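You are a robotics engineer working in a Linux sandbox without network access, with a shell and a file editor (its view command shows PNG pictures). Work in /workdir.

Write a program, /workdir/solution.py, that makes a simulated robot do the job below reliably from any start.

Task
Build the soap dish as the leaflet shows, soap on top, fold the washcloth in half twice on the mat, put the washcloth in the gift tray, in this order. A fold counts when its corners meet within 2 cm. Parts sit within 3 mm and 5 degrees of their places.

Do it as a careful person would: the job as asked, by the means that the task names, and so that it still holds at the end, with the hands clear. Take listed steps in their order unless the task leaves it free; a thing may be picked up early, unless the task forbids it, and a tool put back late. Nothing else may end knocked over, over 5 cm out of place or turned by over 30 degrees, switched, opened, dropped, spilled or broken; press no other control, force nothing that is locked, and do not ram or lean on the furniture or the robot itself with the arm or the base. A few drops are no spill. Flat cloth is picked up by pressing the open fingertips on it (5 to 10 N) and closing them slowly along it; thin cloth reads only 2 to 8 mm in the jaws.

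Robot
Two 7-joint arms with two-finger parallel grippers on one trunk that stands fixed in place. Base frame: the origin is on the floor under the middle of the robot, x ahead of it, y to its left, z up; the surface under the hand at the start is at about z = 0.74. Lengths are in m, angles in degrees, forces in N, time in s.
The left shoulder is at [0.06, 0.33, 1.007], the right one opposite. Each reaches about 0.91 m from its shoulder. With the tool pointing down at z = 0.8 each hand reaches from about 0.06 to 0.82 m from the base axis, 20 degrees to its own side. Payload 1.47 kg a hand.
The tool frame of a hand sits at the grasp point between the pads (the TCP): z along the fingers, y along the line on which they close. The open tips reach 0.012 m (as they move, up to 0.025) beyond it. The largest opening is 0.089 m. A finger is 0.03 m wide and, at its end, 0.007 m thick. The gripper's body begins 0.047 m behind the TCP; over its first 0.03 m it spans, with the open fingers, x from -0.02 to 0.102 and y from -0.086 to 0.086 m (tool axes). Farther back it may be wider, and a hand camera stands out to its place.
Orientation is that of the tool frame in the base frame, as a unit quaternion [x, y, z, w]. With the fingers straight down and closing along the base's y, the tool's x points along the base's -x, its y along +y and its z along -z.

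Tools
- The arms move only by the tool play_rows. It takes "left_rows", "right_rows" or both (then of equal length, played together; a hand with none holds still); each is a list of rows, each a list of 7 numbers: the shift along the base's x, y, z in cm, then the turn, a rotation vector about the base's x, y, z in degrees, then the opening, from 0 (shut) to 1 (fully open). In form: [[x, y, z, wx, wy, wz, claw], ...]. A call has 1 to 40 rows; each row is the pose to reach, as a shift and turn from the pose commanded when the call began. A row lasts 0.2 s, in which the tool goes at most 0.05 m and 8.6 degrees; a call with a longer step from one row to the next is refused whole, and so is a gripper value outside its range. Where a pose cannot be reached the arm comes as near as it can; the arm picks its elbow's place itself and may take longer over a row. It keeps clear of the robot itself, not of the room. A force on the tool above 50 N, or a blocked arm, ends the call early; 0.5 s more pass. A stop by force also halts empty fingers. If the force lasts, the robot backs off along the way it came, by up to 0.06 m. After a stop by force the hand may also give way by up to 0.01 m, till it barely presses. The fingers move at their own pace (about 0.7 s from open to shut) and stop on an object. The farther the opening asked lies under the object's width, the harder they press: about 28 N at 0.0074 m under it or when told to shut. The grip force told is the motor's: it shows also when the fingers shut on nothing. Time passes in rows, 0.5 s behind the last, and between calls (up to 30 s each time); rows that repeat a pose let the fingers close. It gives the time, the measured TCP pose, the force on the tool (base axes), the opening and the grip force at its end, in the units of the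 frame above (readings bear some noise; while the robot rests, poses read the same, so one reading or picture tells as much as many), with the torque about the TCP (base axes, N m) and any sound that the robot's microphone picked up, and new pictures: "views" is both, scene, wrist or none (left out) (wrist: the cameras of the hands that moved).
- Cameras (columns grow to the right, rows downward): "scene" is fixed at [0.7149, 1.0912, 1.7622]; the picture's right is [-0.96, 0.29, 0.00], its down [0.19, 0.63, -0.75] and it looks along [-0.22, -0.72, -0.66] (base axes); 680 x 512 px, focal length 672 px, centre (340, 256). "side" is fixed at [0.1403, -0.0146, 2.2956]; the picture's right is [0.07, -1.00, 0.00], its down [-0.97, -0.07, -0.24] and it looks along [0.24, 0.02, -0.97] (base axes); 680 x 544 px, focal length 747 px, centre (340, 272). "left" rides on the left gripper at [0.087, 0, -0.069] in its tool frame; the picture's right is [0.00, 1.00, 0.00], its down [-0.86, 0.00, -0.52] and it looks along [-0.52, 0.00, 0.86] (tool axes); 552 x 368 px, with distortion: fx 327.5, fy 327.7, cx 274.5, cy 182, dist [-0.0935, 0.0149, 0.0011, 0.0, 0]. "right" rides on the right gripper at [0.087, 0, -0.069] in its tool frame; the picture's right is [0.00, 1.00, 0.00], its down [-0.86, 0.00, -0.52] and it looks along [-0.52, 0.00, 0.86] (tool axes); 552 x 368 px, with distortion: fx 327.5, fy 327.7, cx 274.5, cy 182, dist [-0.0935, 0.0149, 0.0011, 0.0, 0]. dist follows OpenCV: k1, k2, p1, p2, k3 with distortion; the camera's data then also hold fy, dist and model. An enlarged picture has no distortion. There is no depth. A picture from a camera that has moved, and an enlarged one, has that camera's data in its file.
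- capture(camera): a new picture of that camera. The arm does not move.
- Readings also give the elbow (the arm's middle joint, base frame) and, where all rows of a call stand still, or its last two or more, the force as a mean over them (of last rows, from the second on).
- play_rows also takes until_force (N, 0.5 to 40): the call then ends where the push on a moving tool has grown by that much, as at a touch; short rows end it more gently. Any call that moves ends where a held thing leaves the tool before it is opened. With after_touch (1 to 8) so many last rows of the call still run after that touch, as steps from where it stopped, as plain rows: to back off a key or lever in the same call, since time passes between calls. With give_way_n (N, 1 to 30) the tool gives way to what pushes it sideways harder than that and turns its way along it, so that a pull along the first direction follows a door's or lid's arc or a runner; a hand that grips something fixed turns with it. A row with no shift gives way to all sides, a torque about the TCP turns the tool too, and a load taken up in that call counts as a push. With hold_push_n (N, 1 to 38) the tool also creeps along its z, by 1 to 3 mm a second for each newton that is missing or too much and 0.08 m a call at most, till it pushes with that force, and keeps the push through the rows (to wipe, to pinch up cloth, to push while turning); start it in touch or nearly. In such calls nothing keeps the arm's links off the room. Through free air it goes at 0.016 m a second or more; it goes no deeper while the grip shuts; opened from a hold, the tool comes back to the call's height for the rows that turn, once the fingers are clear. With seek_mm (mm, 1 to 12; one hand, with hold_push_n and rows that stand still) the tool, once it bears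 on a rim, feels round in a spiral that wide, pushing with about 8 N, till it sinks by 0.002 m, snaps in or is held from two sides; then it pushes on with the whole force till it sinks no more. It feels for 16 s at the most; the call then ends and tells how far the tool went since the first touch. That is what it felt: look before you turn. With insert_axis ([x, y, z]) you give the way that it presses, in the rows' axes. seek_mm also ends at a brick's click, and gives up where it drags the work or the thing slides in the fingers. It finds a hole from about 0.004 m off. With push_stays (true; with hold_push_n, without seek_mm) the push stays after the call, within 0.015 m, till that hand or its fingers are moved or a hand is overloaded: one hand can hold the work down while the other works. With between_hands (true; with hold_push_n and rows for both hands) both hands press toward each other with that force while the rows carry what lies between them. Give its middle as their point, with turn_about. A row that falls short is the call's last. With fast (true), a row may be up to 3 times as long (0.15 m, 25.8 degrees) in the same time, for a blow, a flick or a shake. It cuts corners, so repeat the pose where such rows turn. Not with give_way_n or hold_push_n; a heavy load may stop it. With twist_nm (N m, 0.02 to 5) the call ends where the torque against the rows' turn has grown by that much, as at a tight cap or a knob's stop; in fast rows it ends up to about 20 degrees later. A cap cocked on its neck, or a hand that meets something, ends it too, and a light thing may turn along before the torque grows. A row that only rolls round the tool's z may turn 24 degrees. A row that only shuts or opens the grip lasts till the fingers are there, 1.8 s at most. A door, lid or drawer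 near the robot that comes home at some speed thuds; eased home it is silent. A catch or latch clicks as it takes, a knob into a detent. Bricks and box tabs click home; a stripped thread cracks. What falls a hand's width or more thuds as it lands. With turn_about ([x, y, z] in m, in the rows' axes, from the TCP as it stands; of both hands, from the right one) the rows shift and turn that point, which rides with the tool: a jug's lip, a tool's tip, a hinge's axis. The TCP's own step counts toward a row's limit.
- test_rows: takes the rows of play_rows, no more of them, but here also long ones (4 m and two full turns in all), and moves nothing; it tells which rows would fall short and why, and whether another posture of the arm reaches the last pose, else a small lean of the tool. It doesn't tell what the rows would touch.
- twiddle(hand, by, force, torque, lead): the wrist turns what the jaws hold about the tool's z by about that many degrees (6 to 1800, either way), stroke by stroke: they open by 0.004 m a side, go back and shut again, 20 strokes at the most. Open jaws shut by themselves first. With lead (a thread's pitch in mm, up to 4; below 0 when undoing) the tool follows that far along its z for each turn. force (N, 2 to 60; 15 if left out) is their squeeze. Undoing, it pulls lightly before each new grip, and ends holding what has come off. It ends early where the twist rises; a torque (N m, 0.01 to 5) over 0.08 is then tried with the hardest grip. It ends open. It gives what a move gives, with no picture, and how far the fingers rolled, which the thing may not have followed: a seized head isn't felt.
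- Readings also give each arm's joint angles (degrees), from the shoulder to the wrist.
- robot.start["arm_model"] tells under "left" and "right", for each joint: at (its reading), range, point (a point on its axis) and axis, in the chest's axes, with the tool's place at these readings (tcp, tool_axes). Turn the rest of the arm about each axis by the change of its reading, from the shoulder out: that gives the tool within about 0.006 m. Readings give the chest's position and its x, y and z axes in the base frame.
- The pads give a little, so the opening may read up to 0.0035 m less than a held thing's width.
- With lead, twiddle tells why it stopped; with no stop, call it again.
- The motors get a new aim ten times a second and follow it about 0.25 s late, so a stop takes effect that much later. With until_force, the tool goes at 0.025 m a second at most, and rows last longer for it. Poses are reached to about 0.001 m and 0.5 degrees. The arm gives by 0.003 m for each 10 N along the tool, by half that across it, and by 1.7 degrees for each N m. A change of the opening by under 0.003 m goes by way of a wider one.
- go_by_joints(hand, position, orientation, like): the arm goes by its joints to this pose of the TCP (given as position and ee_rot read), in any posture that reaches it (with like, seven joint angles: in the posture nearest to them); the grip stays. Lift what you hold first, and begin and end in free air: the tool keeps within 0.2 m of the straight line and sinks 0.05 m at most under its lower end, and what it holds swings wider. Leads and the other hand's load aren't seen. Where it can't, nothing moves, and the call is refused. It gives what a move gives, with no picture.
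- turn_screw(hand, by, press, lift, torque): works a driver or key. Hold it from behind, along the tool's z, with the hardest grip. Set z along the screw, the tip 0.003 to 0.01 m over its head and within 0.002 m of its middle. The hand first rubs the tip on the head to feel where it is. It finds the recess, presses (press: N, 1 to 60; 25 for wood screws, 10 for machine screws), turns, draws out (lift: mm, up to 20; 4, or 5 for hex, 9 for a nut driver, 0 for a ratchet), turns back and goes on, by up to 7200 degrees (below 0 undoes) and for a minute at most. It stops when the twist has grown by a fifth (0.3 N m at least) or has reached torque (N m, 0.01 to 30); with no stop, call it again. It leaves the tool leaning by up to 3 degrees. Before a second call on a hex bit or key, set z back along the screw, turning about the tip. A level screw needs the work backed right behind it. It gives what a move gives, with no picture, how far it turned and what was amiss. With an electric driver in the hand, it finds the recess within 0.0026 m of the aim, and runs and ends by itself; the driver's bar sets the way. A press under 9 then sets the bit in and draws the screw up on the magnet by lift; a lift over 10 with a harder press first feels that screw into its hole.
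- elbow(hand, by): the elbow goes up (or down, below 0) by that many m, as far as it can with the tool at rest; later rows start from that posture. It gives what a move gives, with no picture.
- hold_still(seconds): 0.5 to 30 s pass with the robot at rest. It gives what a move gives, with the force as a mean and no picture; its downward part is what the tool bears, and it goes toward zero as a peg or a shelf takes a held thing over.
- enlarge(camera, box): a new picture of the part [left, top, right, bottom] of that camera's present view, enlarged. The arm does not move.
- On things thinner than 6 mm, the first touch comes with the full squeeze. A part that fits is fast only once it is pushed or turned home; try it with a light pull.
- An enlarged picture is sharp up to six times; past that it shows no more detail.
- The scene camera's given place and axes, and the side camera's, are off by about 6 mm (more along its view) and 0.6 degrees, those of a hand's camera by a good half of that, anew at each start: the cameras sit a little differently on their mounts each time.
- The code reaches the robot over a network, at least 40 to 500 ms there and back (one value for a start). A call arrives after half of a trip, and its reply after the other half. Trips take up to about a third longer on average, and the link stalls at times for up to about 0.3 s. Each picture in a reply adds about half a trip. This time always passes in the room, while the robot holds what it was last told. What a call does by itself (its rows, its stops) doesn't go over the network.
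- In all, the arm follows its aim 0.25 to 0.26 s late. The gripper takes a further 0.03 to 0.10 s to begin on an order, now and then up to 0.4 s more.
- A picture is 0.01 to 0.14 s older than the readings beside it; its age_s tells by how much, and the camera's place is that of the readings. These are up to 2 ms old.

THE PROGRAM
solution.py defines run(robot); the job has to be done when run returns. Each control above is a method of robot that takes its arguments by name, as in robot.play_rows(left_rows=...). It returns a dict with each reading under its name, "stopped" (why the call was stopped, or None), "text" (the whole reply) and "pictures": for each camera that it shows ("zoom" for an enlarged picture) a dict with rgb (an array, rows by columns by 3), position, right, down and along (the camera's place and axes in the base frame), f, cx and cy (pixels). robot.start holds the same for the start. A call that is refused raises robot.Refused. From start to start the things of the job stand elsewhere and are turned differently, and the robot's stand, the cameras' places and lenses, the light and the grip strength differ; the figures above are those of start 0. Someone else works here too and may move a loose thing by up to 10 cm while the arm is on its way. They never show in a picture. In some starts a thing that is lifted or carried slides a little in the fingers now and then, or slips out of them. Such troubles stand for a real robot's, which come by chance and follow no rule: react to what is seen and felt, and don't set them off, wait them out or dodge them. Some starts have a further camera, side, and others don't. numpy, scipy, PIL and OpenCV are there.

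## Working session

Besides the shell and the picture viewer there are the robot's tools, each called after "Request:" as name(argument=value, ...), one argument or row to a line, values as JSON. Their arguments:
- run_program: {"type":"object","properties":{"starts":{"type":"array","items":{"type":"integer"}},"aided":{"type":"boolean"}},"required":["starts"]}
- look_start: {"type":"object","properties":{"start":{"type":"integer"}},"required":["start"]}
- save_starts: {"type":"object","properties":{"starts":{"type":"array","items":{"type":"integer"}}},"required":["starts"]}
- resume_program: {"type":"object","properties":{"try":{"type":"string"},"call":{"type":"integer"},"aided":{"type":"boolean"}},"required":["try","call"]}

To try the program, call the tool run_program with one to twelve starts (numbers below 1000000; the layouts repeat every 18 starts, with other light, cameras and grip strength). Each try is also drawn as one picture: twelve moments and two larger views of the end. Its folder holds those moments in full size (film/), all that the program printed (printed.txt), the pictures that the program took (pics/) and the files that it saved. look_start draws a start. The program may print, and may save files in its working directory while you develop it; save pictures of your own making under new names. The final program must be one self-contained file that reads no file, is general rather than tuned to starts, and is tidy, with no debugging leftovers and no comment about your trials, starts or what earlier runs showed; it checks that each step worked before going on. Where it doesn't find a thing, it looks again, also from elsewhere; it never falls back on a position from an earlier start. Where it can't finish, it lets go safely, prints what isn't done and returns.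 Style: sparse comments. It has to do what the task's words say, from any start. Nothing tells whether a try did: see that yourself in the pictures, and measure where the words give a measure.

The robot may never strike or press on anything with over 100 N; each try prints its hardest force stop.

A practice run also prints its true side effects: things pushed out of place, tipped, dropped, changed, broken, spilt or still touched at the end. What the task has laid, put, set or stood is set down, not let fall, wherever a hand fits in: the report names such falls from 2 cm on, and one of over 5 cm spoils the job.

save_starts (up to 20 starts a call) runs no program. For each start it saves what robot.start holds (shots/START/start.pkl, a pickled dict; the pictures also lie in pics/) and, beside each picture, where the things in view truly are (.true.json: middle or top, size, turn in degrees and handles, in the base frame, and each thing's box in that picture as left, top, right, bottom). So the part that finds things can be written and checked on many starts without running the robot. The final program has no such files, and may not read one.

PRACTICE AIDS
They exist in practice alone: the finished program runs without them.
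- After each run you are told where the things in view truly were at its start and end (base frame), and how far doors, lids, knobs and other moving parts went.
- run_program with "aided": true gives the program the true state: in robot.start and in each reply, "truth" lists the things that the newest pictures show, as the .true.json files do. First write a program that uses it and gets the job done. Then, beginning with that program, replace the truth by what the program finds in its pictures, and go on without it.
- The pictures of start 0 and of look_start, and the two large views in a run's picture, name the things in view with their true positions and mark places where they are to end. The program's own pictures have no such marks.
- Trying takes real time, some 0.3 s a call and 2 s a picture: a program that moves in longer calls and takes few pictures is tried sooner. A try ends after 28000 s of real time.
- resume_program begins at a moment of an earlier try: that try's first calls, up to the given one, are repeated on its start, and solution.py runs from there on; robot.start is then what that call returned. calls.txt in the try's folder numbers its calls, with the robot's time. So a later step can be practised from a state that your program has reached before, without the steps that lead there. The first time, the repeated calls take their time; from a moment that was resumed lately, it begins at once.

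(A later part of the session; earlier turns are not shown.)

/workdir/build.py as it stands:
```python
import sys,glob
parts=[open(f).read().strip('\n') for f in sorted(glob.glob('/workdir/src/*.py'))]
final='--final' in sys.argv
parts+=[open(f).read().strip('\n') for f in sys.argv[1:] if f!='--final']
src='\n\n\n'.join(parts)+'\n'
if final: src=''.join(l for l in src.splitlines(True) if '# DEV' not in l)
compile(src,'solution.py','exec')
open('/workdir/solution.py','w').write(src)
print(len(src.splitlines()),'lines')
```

Request:
run_program(
  starts=[1,2,3,4,5,6,7,12],
  aided=true,
)

```text
start 1: the program ran to its end; ended at 428 s after 248 calls; force stops 0; side effects: none; picture: runs/028_start1/film.png
truly, at the start (base frame, m): slat middle [0.539, 0.262, 0.748], turned 18.0 degrees; slat middle [0.441, 0.154, 0.75], turned 7.0 degrees; slat middle [0.478, 0.267, 0.748], turned 157.0 degrees; slat middle [0.709, 0.022, 0.75], turned 77.0 degrees; slat middle [0.565, -0.041, 0.75], turned -79.0 degrees; slat middle [0.555, 0.137, 0.75], turned 116.0 degrees; orange soap middle [0.67, -0.265, 0.759], turned 124.0 degrees; washcloth middle [0.705, 0.302, 0.761], its own corners [[0.713, 0.301, 0.743], [0.746, 0.19, 0.745], [0.62, 0.371, 0.743], [0.782, 0.431, 0.744]], 35% lying open; mat top [0.612, -0.04, 0.742], turned 90.0 degrees; gift tray inside top [0.67, -0.265, 0.746], turned -48.0 degrees
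truly, at the end (base frame, m): slat middle [0.528, -0.35, 0.763], turned -47.0 degrees; slat middle [0.545, -0.369, 0.762], turned -47.0 degrees; slat middle [0.51, -0.33, 0.763], turned -47.0 degrees; slat middle [0.58, -0.406, 0.762], turned 133.0 degrees; slat middle [0.598, -0.426, 0.762], turned -47.0 degrees; slat middle [0.563, -0.387, 0.762], turned 133.0 degrees; orange soap middle [0.671, -0.265, 0.759], turned 124.0 degrees; washcloth middle [0.705, 0.302, 0.761], its own corners [[0.713, 0.301, 0.743], [0.746, 0.19, 0.745], [0.62, 0.371, 0.743], [0.782, 0.431, 0.744]], 35% lying open; mat top [0.612, -0.04, 0.742], turned 90.0 degrees; gift tray inside top [0.671, -0.265, 0.746], turned -48.0 degrees; gift tray middle [0.623, -0.308, 0.753], turned 132.0 degrees; soap dish middle [0.554, -0.378, 0.753], turned 133.0 degrees; leaflet middle [0.954, -0.118, 0.873], turned -93.0 degrees

start 2: the program ran to its end; ended at 884 s after 373 calls; force stops 1, the hardest at 50 N; side effects: none; picture: runs/028_start2/film.png
truly, at the start (base frame, m): slat middle [0.511, 0.125, 0.75], turned 133.0 degrees; slat middle [0.521, 0.418, 0.748], turned 93.0 degrees; slat middle [0.445, 0.423, 0.748], turned 177.0 degrees; slat middle [0.546, -0.077, 0.75], turned 88.0 degrees; slat middle [0.41, 0.087, 0.75], turned 124.0 degrees; slat middle [0.669, -0.067, 0.75], turned 178.0 degrees; orange soap middle [0.467, -0.383, 0.757], turned -94.0 degrees; washcloth middle [0.618, 0.338, 0.759], its own corners [[0.63, 0.34, 0.743], [0.686, 0.237, 0.743], [0.498, 0.367, 0.743], [0.647, 0.488, 0.744]], 37% lying open; mat top [0.562, -0.04, 0.742], turned 90.0 degrees; gift tray inside top [0.467, -0.383, 0.744], turned 94.0 degrees; gift tray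 middle [0.531, -0.379, 0.752], turned -86.0 degrees; soap dish middle [0.632, -0.372, 0.752], turned -86.0 degrees
truly, at the end (base frame, m): slat middle [0.598, -0.391, 0.773], turned 93.0 degrees; slat middle [0.509, 0.539, 0.746], turned -51.0 degrees; slat middle [0.596, -0.35, 0.765], turned -88.0 degrees; slat middle [0.607, -0.428, 0.764], turned 93.0 degrees; slat middle [0.59, -0.376, 0.766], turned 93.0 degrees; slat middle [0.625, -0.401, 0.761], turned 93.0 degrees; orange soap middle [0.458, -0.381, 0.757], turned -94.0 degrees; washcloth middle [0.616, 0.342, 0.758], its own corners [[0.63, 0.34, 0.743], [0.678, 0.226, 0.743], [0.489, 0.375, 0.743], [0.645, 0.494, 0.744]], 39% lying open; mat top [0.562, -0.04, 0.742], turned 90.0 degrees; gift tray inside top [0.457, -0.381, 0.744], turned 94.0 degrees; gift tray middle [0.521, -0.376, 0.752], turned -86.0 degrees; soap dish middle [0.623, -0.362, 0.752], turned -87.0 degrees; brown soap bar middle [0.18, -0.769, 1.139], turned 89.0 degrees; brown soap bar middle [0.116, -0.759, 1.139], turned 93.0 degrees

start 3: the program ran to its end; ended at 774 s after 338 calls; force stops 0; side effects: none; picture: runs/028_start3/film.png
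truly, at the start (base frame, m): slat middle [0.627, 0.439, 0.748], turned 64.0 degrees; slat middle [0.562, 0.363, 0.748], turned -126.0 degrees; slat middle [0.773, -0.042, 0.75], turned -89.0 degrees; slat middle [0.473, -0.013, 0.75], turned -16.0 degrees; slat middle [0.513, 0.186, 0.748], turned -63.0 degrees; slat middle [0.658, -0.179, 0.75], turned -57.0 degrees; orange soap middle [0.608, -0.532, 0.757], turned -25.0 degrees; washcloth middle [0.76, 0.27, 0.759], its own corners [[0.769, 0.268, 0.742], [0.789, 0.147, 0.743], [0.661, 0.332, 0.743], [0.835, 0.406, 0.744]], 38% lying open; mat top [0.662, -0.09, 0.742], turned 90.0 degrees; gift tray inside top [0.608, -0.532, 0.744], turned 163.0 degrees; soap dish middle [0.655, -0.374, 0.752], turned -17.0 degrees
truly, at the end (base frame, m): slat middle [0.59, -0.342, 0.761], turned -18.0 degrees; slat middle [0.614, -0.35, 0.761], turned 162.0 degrees; slat middle [0.663, -0.369, 0.765], turned -18.0 degrees; slat middle [0.688, -0.375, 0.761], turned -18.0 degrees; slat middle [0.643, -0.349, 0.763], turned 165.0 degrees; slat middle [0.713, -0.383, 0.761], turned -19.0 degrees; orange soap middle [0.656, -0.364, 0.788], turned -19.0 degrees; washcloth middle [0.76, 0.27, 0.759], its own corners [[0.769, 0.268, 0.742], [0.789, 0.147, 0.743], [0.661, 0.332, 0.743], [0.835, 0.406, 0.744]], 38% lying open; mat top [0.662, -0.09, 0.742], turned 90.0 degrees; gift tray inside top [0.613, -0.525, 0.744], turned 163.0 degrees; gift tray middle [0.632, -0.464, 0.752], turned -17.0 degrees; purple soap bar middle [0.28, -0.824, 0.64], turned 94.0 degrees; brown soap bar middle [0.28, -0.818, 1.139], turned 89.0 degrees; purple soap bar middle [0.216, -0.817, 0.64], turned 86.0 degrees; soap dish middle [0.651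, -0.363, 0.752], turned -18.0 degrees; brown soap bar middle [0.216, -0.809, 1.139], turned 93.0 degrees

start 4: the program ran to its end; ended at 666 s after 376 calls; force stops 1, the hardest at 50 N; side effects: none; picture: runs/028_start4/film.png
truly, at the start (base frame, m): slat middle [0.553, 0.496, 0.748], turned 40.0 degrees; slat middle [0.441, 0.139, 0.75], turned -25.0 degrees; slat middle [0.474, 0.274, 0.748], turned 64.0 degrees; slat middle [0.612, 0.174, 0.75], turned -104.0 degrees; slat middle [0.469, 0.007, 0.75], turned 129.0 degrees; slat middle [0.464, 0.436, 0.748], turned -29.0 degrees; orange soap middle [0.52, -0.305, 0.758], turned -142.0 degrees; washcloth middle [0.608, 0.37, 0.759], its own corners [[0.618, 0.374, 0.743], [0.663, 0.256, 0.743], [0.494, 0.413, 0.743], [0.653, 0.512, 0.744]], 37% lying open; mat top [0.562, 0.01, 0.742], turned 90.0 degrees; gift tray inside top [0.52, -0.305, 0.745], turned 46.0 degrees; gift tray middle [0.566, -0.35, 0.753], turned -134.0 degrees
truly, at the end (base frame, m): slat middle [0.676, -0.373, 0.766], turned -138.0 degrees; slat middle [0.596, -0.438, 0.764], turned -136.0 degrees; slat middle [0.634, -0.404, 0.764], turned -138.0 degrees; slat middle [0.615, -0.42, 0.764], turned 43.0 degrees; slat middle [0.584, -0.464, 0.762], turned 42.0 degrees; slat middle [0.66, -0.394, 0.762], turned 42.0 degrees; orange soap middle [0.617, -0.4, 0.788], turned -138.0 degrees; washcloth middle [0.604, 0.372, 0.757], its own corners [[0.618, 0.374, 0.743], [0.658, 0.249, 0.743], [0.488, 0.405, 0.743], [0.654, 0.514, 0.744]], 40% lying open; mat top [0.562, 0.01, 0.742], turned 90.0 degrees; gift tray inside top [0.52, -0.303, 0.745], turned 45.0 degrees; soap dish middle [0.631,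 -0.42, 0.752], turned -138.0 degrees; gift tray middle [0.566, -0.348, 0.753], turned -135.0 degrees; leaflet middle [0.903, -0.064, 0.873], turned -91.0 degrees

start 5: the program ran to its end; ended at 615 s after 301 calls; force stops 0; side effects: none; picture: runs/028_start5/film.png
truly, at the start (base frame, m): slat middle [0.549, 0.333, 0.748], turned -30.0 degrees; slat middle [0.603, 0.409, 0.748], turned 98.0 degrees; slat middle [0.59, 0.093, 0.75], turned 67.0 degrees; slat middle [0.697, 0.184, 0.748], turned -82.0 degrees; slat middle [0.7, 0.006, 0.75], turned -164.0 degrees; slat middle [0.589, -0.109, 0.75], turned 158.0 degrees; orange soap middle [0.666, -0.334, 0.758], turned -161.0 degrees; washcloth middle [0.805, 0.324, 0.757], its own corners [[0.824, 0.32, 0.743], [0.865, 0.211, 0.743], [0.677, 0.343, 0.743], [0.857, 0.486, 0.744]], 42% lying open; mat top [0.712, -0.04, 0.742], turned 90.0 degrees; gift tray inside top [0.666, -0.334, 0.745], turned 27.0 degrees
truly, at the end (base frame, m): slat middle [0.704, -0.491, 0.765], turned -155.0 degrees; slat middle [0.679, -0.498, 0.766], turned 25.0 degrees; slat middle [0.752, -0.472, 0.762], turned 25.0 degrees; slat middle [0.729, -0.483, 0.762], turned -155.0 degrees; slat middle [0.8, -0.45, 0.762], turned -155.0 degrees; slat middle [0.776, -0.461, 0.762], turned 25.0 degrees; orange soap middle [0.667, -0.333, 0.758], turned -161.0 degrees; washcloth middle [0.805, 0.324, 0.757], its own corners [[0.824, 0.32, 0.743], [0.865, 0.211, 0.743], [0.677, 0.343, 0.743], [0.857, 0.486, 0.744]], 42% lying open; mat top [0.712, -0.04, 0.742], turned 90.0 degrees; gift tray inside top [0.666, -0.333, 0.745], turned 27.0 degrees; gift tray middle [0.696, -0.39, 0.753], turned -153.0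 degrees; soap dish middle [0.741, -0.477, 0.752], turned -155.0 degrees; leaflet middle [1.044, -0.03, 0.873], turned -95.0 degrees

start 6: the program ran to its end; ended at 310 s after 192 calls; force stops 0; side effects: none; picture: runs/028_start6/film.png
truly, at the start (base frame, m): slat middle [0.538, 0.344, 0.748], turned -164.0 degrees; slat middle [0.428, 0.063, 0.748], turned 175.0 degrees; slat middle [0.618, -0.005, 0.75], turned -109.0 degrees; slat middle [0.483, -0.023, 0.75], turned -170.0 degrees; slat middle [0.657, -0.093, 0.75], turned 134.0 degrees; slat middle [0.547, 0.083, 0.75], turned 105.0 degrees; orange soap middle [0.671, -0.35, 0.758], turned 64.0 degrees; washcloth middle [0.635, 0.31, 0.76], its own corners [[0.646, 0.307, 0.743], [0.68, 0.198, 0.746], [0.568, 0.382, 0.743], [0.721, 0.432, 0.744]], 37% lying open; mat top [0.612, -0.09, 0.742], turned 90.0 degrees; gift tray inside top [0.671, -0.35, 0.745], turned -108.0 degrees; soap dish middle [0.514, -0.298, 0.754], turned 72.0 degrees; gift tray middle [0.61, -0.33, 0.753], turned 72.0 degrees
truly, at the end (base frame, m): slat middle [0.536, -0.239, 0.764], turned 73.0 degrees; slat middle [0.519, -0.288, 0.763], turned 72.0 degrees; slat middle [0.511, -0.313, 0.763], turned -108.0 degrees; slat middle [0.504, -0.338, 0.763], turned 72.0 degrees; slat middle [0.496, -0.363, 0.763], turned 72.0 degrees; slat middle [0.528, -0.264, 0.763], turned 72.0 degrees; orange soap middle [0.516, -0.301, 0.785], turned 72.0 degrees; washcloth middle [0.633, 0.311, 0.759], its own corners [[0.646, 0.307, 0.743], [0.68, 0.199, 0.746], [0.565, 0.382, 0.743], [0.724, 0.432, 0.744]], 40% lying open; mat top [0.612, -0.09, 0.742], turned 90.0 degrees; gift tray inside top [0.672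, -0.35, 0.745], turned -109.0 degrees; soap dish middle [0.516, -0.301, 0.754], turned 72.0 degrees; gift tray middle [0.611, -0.33, 0.753], turned 71.0 degrees

start 7: the program ran to its end; ended at 243 s after 151 calls; force stops 0; side effects: none; picture: runs/028_start7/film.png
truly, at the start (base frame, m): slat middle [0.396, 0.01, 0.75], turned -87.0 degrees; slat middle [0.424, 0.045, 0.75], turned 81.0 degrees; slat middle [0.489, 0.108, 0.748], turned 72.0 degrees; slat middle [0.452, -0.14, 0.75], turned 162.0 degrees; slat middle [0.597, -0.057, 0.75], turned -14.0 degrees; slat middle [0.508, -0.175, 0.75], turned 177.0 degrees; orange soap middle [0.475, -0.371, 0.758], turned -102.0 degrees; washcloth middle [0.593, 0.228, 0.758], its own corners [[0.607, 0.231, 0.743], [0.669, 0.124, 0.743], [0.475, 0.243, 0.743], [0.61, 0.382, 0.745]], 38% lying open; mat top [0.562, -0.14, 0.742], turned 90.0 degrees; gift tray inside top [0.475, -0.371, 0.745], turned 86.0 degrees; gift tray middle [0.539, -0.375, 0.753], turned -94.0 degrees; soap dish middle [0.64, -0.382, 0.753], turned -94.0 degrees
truly, at the end (base frame, m): slat middle [0.638, -0.37, 0.763], turned -89.0 degrees; slat middle [0.637, -0.344, 0.763], turned 90.0 degrees; slat middle [0.637, -0.319, 0.767], turned 88.0 degrees; slat middle [0.638, -0.422, 0.762], turned 90.0 degrees; slat middle [0.638, -0.396, 0.763], turned -90.0 degrees; slat middle [0.638, -0.448, 0.762], turned 90.0 degrees; orange soap middle [0.638, -0.383, 0.784], turned -90.0 degrees; washcloth middle [0.593, 0.228, 0.758], its own corners [[0.607, 0.231, 0.743], [0.669, 0.124, 0.743], [0.475, 0.243, 0.743], [0.61, 0.382, 0.745]], 38% lying open; mat top [0.562, -0.14, 0.742], turned 90.0 degrees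; gift tray inside top [0.476, -0.371, 0.745], turned 86.0 degrees; soap dish middle [0.638, -0.383, 0.753], turned -90.0 degrees; gift tray middle [0.54, -0.375, 0.753], turned -94.0 degrees; leaflet middle [0.899, -0.138, 0.873], turned -81.0 degrees

start 12: the program ran to its end; ended at 389 s after 235 calls; force stops 0; side effects: none; picture: runs/028_start12/film.png
truly, at the start (base frame, m): slat middle [0.458, 0.237, 0.748], turned -93.0 degrees; slat middle [0.447, 0.186, 0.748], turned 74.0 degrees; slat middle [0.556, 0.331, 0.748], turned -92.0 degrees; slat middle [0.524, 0.069, 0.748], turned 115.0 degrees; slat middle [0.573, -0.027, 0.75], turned 102.0 degrees; slat middle [0.431, -0.011, 0.748], turned 139.0 degrees; orange soap middle [0.56, -0.347, 0.759], turned -40.0 degrees; washcloth middle [0.68, 0.16, 0.759], its own corners [[0.695, 0.162, 0.743], [0.751, 0.06, 0.743], [0.546, 0.182, 0.743], [0.703, 0.31, 0.744]], 39% lying open; mat top [0.612, -0.19, 0.742], turned 90.0 degrees; gift tray inside top [0.56, -0.347, 0.746], turned 148.0 degrees; soap dish middle [0.648, -0.208, 0.754], turned -32.0 degrees; gift tray middle [0.594, -0.293, 0.754], turned -32.0 degrees
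truly, at the end (base frame, m): slat middle [0.623, -0.187, 0.763], turned 147.0 degrees; slat middle [0.644, -0.201, 0.763], turned -33.0 degrees; slat middle [0.601, -0.173, 0.763], turned 148.0 degrees; slat middle [0.667, -0.215, 0.763], turned 147.0 degrees; slat middle [0.711, -0.244, 0.763], turned 147.0 degrees; slat middle [0.688, -0.229, 0.763], turned 147.0 degrees; orange soap middle [0.56, -0.347, 0.759], turned -40.0 degrees; washcloth middle [0.68, 0.16, 0.759], its own corners [[0.695, 0.162, 0.743], [0.751, 0.06, 0.743], [0.546, 0.182, 0.743], [0.703, 0.31, 0.744]], 39% lying open; mat top [0.612, -0.19, 0.742], turned 90.0 degrees; gift tray inside top [0.56, -0.347, 0.746], turned 148.0 degrees; gift tray middle [0.595, -0.293, 0.754], turned -32.0 degrees; soap dish middle [0.656, -0.209, 0.754], turned -33.0 degrees; leaflet middle [0.919, -0.119, 0.873], turned -86.0 degrees
```

```bash
cd /workdir; for s in 7 4 1; do echo "== $s"; grep "seat\|TROUBLE\|STOP\|SOUND\|held\|sought\|short\|carry\|DONE\|FAILED\|soap" runs/028_start$s/log.txt | cut -c1-190 | head -60; done
```

```text
== 7
#21 t54 held [0 0 0] [0.44 -0.83 -0.34 0.02] 0.87
#26 t61 seat 5 0 [-0.1 -0.3 -0.4] [-0.5 0.3 5.1]
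#34 t76 held [1 0 0] [0.01 -0.74 -0.49 -0.22] 0.82
#42 t85 seat 4 0 [1.4 0 0.2] [-0.2 0.9 3.4]
#51 t101 held [3 -4 -3] [-0.44 -0.64 0.38 0.93] 0.5
#59 t111 seat 3 0 [0.9 -0.1 2.6] [-1.1 0.4 0.7]
#67 t126 held [-4 -2 -6] [0.51 -0.93 -0.25 -0.69] 0.74
#73 t132 seat 2 0 [0.8 0.3 3.8] [-0.3 -1.1 1.1]
#75 t134 held [5 0 -3] [-0.33 0.14 0.07 1.32] 0.79
#82 t142 seat 2 1 [0 1.2 -2] [-1.8 -1.9 1.6]
#90 t158 held [1 -2 0] [0.04 -0.84 0.28 0.39] 0.85
#98 t167 seat 1 0 [0.2 0 4.1] [0.1 -0.2 0.5]
#100 t169 held [0 0 0] [-0.04 -0.34 0.26 0.18] 0.75
#108 t178 seat 1 1 [-0.2 -0.1 4.3] [-0.8 0.4 1.4]
#109 t181 STOP stopped in row 1 (right hand): it sank and bears again, or is held from two sides; the commanded pose is now the measured one
#109 t181 sought [-0.2 -0.8 -0.7] 01, -0.0005, -0.0049]
stopped in row 1 (right hand): it sank and bears again, or is held from two sides; the commanded pose is now the measured one
#117 t197 held [-3 -2 -6] [-0.15 -0.65 -0.26 -0.68] 0.55
#123 t204 seat 0 0 [-2.9 -1.2 4.1] [-0.6 -0.4 2.6]
#125 t206 held [0 0 0] [-0.07 -0.19 -0.21 -0.47] 0.7
#131 t213 seat 0 1 [-1.7 0.5 2.9] [0.7 -0.1 -0.6]
#134 t217 soap rough <475.0,-371.0,770.9 y80.0 s1.10>
#135 t220 soap rough <477.2,-366.4,769.7 y80.0 s1.57>
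#140 t229 held [0 0 0] [-0.24 -0.52 0.31 -0.66] 0.7
#151 t243 soap rough <638.4,-382.9,796.4 y90.0 s1.27>
#151 t243 soap <638.1,-382.0,796.8 y90.0 s0.77> [-0.201 0.08525] -0.4808
#151 t243 DISH DONE
== 4
#21 t54 held [-2 -4 -9] [0.07 0.04 -0.41 -0.57] 0.5
#29 t64 seat 5 0 [-0.8 0.9 1.6] [-0.5 0.3 0.5]
#38 t82 held [-7 2 -3] [-0.43 -0.34 -0.24 -0.66] 0.71
#44 t89 seat 4 0 [-0.2 0.7 4.3] [-0.1 -1.1 1.2]
#46 t91 held [-10 -4 -3] [-0.44 -0.11 0.06 0.77] 0.74
#52 t99 seat 4 1 [0.7 -0 2.8] [0.3 -0.3 0]
#76 t140 held [-7 0 0] [-0.49 -0.25 0.12 0.24] 0.75
#84 t148 seat 3 0 [1.1 -1.9 6.4] [0.1 1.8 0.1]
#86 t151 held [-7 2 -12] [-0.69 -0.08 0.19 -0.12] 0.52
#92 t158 seat 3 1 [-0.8 0.8 2.7] [-0.5 0 1.1]
#116 t199 held [-7 -2 0] [-0.12 -0.24 0.14 0.46] 0.68
#124 t209 seat 2 0 [1.3 -0.2 4.6] [0.2 -0.2 2]
#126 t211 held [-2 0 6] [-0.55 0.15 0.24 1.05] 0.76
#134 t220 seat 2 1 [0.6 0.2 -0.5] [0.6 0.2 0.7]
#156 t262 held [-6 2 -3] [-0.25 -0.22 -0.23 -0.94] 0.88
#162 t269 seat 1 0 [0.9 0.4 7.7] [0.3 0.2 -0.1]
#164 t271 held [-5 2 -9] [-0.47 0.48 0.49 -0.3] 0.85
#170 t278 seat 1 1 [-1 1.1 9.6] [0.8 -1.2 -0.4]
#171 t295 sought [-0.8 1 8.6] 1.2198]
#173 t297 held [9 0 0] [-0.13 -0.37 -0.51 0.1] 0.75
#179 t304 seat 1 2 [-0.5 -0.6 3.7] [1.4 0 0.9]
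#180 t321 sought [-2.8 -0.3 1.8] ht joints allow a turn about the tool's z of: [160.0, -250.0]
#204 t364 held [-7 2 -3] [-0.31 -0.11 0.43 -0.18] 0.81
#210 t371 seat 0 0 [0.8 0.5 4.4] [-0.1 0.1 0.3]
#212 t373 held [-4 2 -12] [-0.65 -0.12 -0.19 -1.18] 0.78
#212 t373 TROUBLE the dish is not where it was
#222 t389 soap rough <519.9,-303.9,770.8 y35.0 s1.05>
#223 t391 soap rough <523.0,-301.9,769.9 y40.0 s1.64>
#228 t401 STOP stopped in row 7 (right hand): the arm was blocked (forearm on something outside); the commanded pose is now the measured one
#228 t401 carry stopped in row 7 (right hand): the arm was blocked (forearm on something outside); the commanded pose is now the measured one P<613.8,-398.9,815.3 y-138.2 l0.2,-0.5> P<630.8,
#228 t401 TROUBLE the arm was held up while carrying
#238 t414 soap rough <614.3,-397.0,796.3 y40.0 s1.87>
#238 t414 soap <616.2,-397.2,795.7 y41.2 s0.68> [-4.635 -27.09] -1.24
#239 t417 soap rough <614.7,-397.2,795.7 y40.0 s1.75>
#243 t423 TROUBLE the grip missed
#261 t456 TROUBLE a slat is nowhere to be seen
#277 t488 STOP stopped in row 8 (right hand): the arm was blocked; the commanded pose is now the measured one
#277 t488 short [right] stopped in row 8 (right hand): the arm was blocked; the commanded pose is now the measured one [[P<424.4,-536.3,915.2 y-171.6 l4.4,0.1> P<399.6,-597.1,839.5 y190.0 l-
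#278 t489 STOP stopped in row 3 (right hand): the arm was blocked; the commanded pose is now the measured one
#278 t489 short [right] stopped in row 3 (right hand): the arm was blocked; the commanded pose is now the measured one [[P<423.8,-540.9,902.5 y-170.1 l3.2,0.4> P<399.6,-597.1,839.5 y190.0 l-
#279 t490 STOP stopped in row 1 (right hand): the force on the tool passed its limit at 50 N (the readings are from after the stop); the commanded pose is now the measured one
#280 t491 STOP stopped (right hand): the arm was blocked; the commanded pose is now the measured one
#281 t492 STOP stopped in row 3 (right hand): the arm was blocked; the commanded pose is now the measured one
#281 t492 short [right] stopped in row 3 (right hand): the arm was blocked; the commanded pose is now the measured one [[P<417.3,-559.4,934.5 y-169.3 l3.6,-1.5> P<399.6,-597.1,839.5 y190.0 l
#283 t494 STOP stopped (right hand): the arm was blocked (forearm on something outside); the commanded pose is now the measured one
#283 t494 TROUBLE the right arm does not get to [ 0.4  -0.6   0.84]
#298 t524 TROUBLE a slat is nowhere to be seen
#313 t554 TROUBLE a slat is nowhere to be seen
#328 t583 TROUBLE a slat is nowhere to be seen
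#343 t612 TROUBLE a slat is nowhere to be seen
#358 t642 TROUBLE a slat is nowhere to be seen
#365 t651 soap rough <615.7,-398.3,796.3 y40.0 s1.87>
#365 t651 soap <616.4,-400.8,795.6 y42.1 s0.61> [-2.261 -24.22] -0.3486
#366 t654 soap rough <617.9,-397.8,795.6 y45.0 s1.75>
#369 t659 TROUBLE the grip missed
#376 t666 FAILED the grip missed
== 1
#21 t57 held [1 0 0] [-0.44 0.55 -0.1 -0.48] 0.8
#29 t67 seat 0 0 [0.4 0.5 -0.2] [0.8 -0.4 0.3]
#37 t80 TROUBLE the grip missed
#53 t111 held [1 0 0] [-0.52 -0.08 0.1 -0.41] 0.92
#61 t120 seat 1 0 [1 1.1 5.9] [0.2 -0.6 0.3]
#63 t122 held [0 0 0] [0.17 0.43 -0.1 0.08] 0.96
#71 t132 seat 1 1 [0.6 1.3 0.2] [-0.1 0.1 0.4]
#80 t152 held [-2 0 -3] [0.07 0.1 0.6 -0.09] 0.94
#88 t161 seat 2 0 [0 0.2 -0.4] [-0.8 0.4 1.3]
#96 t177 held [-2 0 -3] [-0.15 0.29 0.47 0.27] 0.94
#100 t183 seat 3 0 [0.1 -0.3 -0.8] [-1.8 0.3 5]
#123 t223 held [0 0 0] [0.17 0.14 0.01 -0.37] 0.95
#131 t232 seat 4 0 [0.6 0.6 6.6] [-0.8 0.4 1.5]
#133 t234 held [0 0 0] [0.32 0.08 0.16 -0.12] 0.97
#141 t243 seat 4 1 [0.1 0.3 0.8] [-0.5 0.4 0.8]
#150 t260 STOP stopped in row 22 (left hand): the held thing left the tool; the commanded pose is now the measured one
#150 t260 TROUBLE a part slipped out of the fingers
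#166 t291 held [1 0 0] [-0.15 0.08 -0.04 -0.52] 0.95
#174 t300 seat 5 0 [0.1 0.7 0.7] [-0.2 -0.9 1.8]
#177 t305 soap rough <669.7,-265.9,771.2 y125.0 s1.02>
#179 t310 soap rough <621.8,-204.7,770.5 y55.0 s0.88>
#179 t310 TROUBLE a part is not where it was
#186 t320 soap rough <612.4,-271.3,796.7 y55.0 s0.61>
#187 t322 soap rough <669.7,-266.0,771.2 y125.0 s0.95>
#188 t325 soap rough <621.8,-206.0,770.4 y55.0 s0.88>
#188 t325 TROUBLE a part is not where it was
#195 t335 soap rough <605.0,-271.4,796.7 y20.0 s0.73>
#196 t337 soap rough <669.7,-266.1,771.2 y125.0 s0.97>
#197 t340 soap rough <633.6,-209.1,770.5 y115.0 s0.87>
#197 t340 TROUBLE a part is not where it was
#205 t352 soap rough <603.4,-271.5,796.7 y20.0 s0.76>
#206 t354 soap rough <669.8,-266.2,771.2 y125.0 s0.96>
#207 t356 soap rough <621.8,-206.0,770.4 y55.0 s0.89>
#207 t356 TROUBLE a part is not where it was
#214 t367 soap rough <603.5,-271.3,796.7 y20.0 s0.68>
#215 t370 soap rough <670.0,-266.0,771.2 y125.0 s0.97>
#216 t373 soap rough <623.4,-204.7,770.3 y60.0 s0.91>
#216 t373 TROUBLE a part is not where it was
#223 t383 soap rough <603.3,-271.5,796.7 y20.0 s0.67>
#224 t385 soap rough <660.8,-204.6,771.2 y175.0 s0.82>
#225 t388 soap rough <668.9,-265.6,771.2 y125.0 s1.03>
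#226 t391 soap rough <624.3,-204.8,770.8 y60.0 s0.90>
#226 t391 TROUBLE a part is not where it was
#233 t402 soap rough <605.0,-271.4,796.7 y15.0 s0.74>
#234 t404 soap rough <669.7,-264.4,771.2 y125.0 s0.93>
#235 t407 soap rough <620.3,-231.5,770.5 y130.0 s0.95>
#235 t407 TROUBLE a part is not where it was
#242 t418 soap rough <600.5,-271.5,796.7 y10.0 s0.82>
#243 t421 soap rough <669.6,-265.7,771.2 y125.0 s0.94>
#244 t423 soap rough <618.7,-231.6,770.4 y130.0 s0.97>
#244 t423 TROUBLE a part is not where it was
#248 t427 FAILED a part is not where it was
```

```bash
cd /workdir && wc -l src/*.py exp/*.py build.py && ls runs | tail -20
```

```text
   49 src/00_head.py
  182 src/10_motion.py
  126 src/20_camera.py
  161 src/25_fitting.py
  135 src/30_finding.py
  151 src/40_workplace.py
  402 src/50_dish.py
   88 exp/common.py
    5 exp/d1.py
   28 exp/dev.py
   36 exp/e1.py
   24 exp/e10.py
   28 exp/e11.py
   33 exp/e12.py
   14 exp/e13.py
   27 exp/e2.py
   30 exp/e3.py
   32 exp/e4.py
   21 exp/e5.py
   19 exp/e6.py
   20 exp/e7.py
   24 exp/e8.py
   26 exp/e9.py
    9 build.py
 1670 total
026_start12
026_start14
026_start16
026_start2
026_start3
026_start4
026_start5
026_start6
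026_start7
026_start9
027_start0
027_start5
028_start1
028_start12
028_start2
028_start3
028_start4
028_start5
028_start6
028_start7
```

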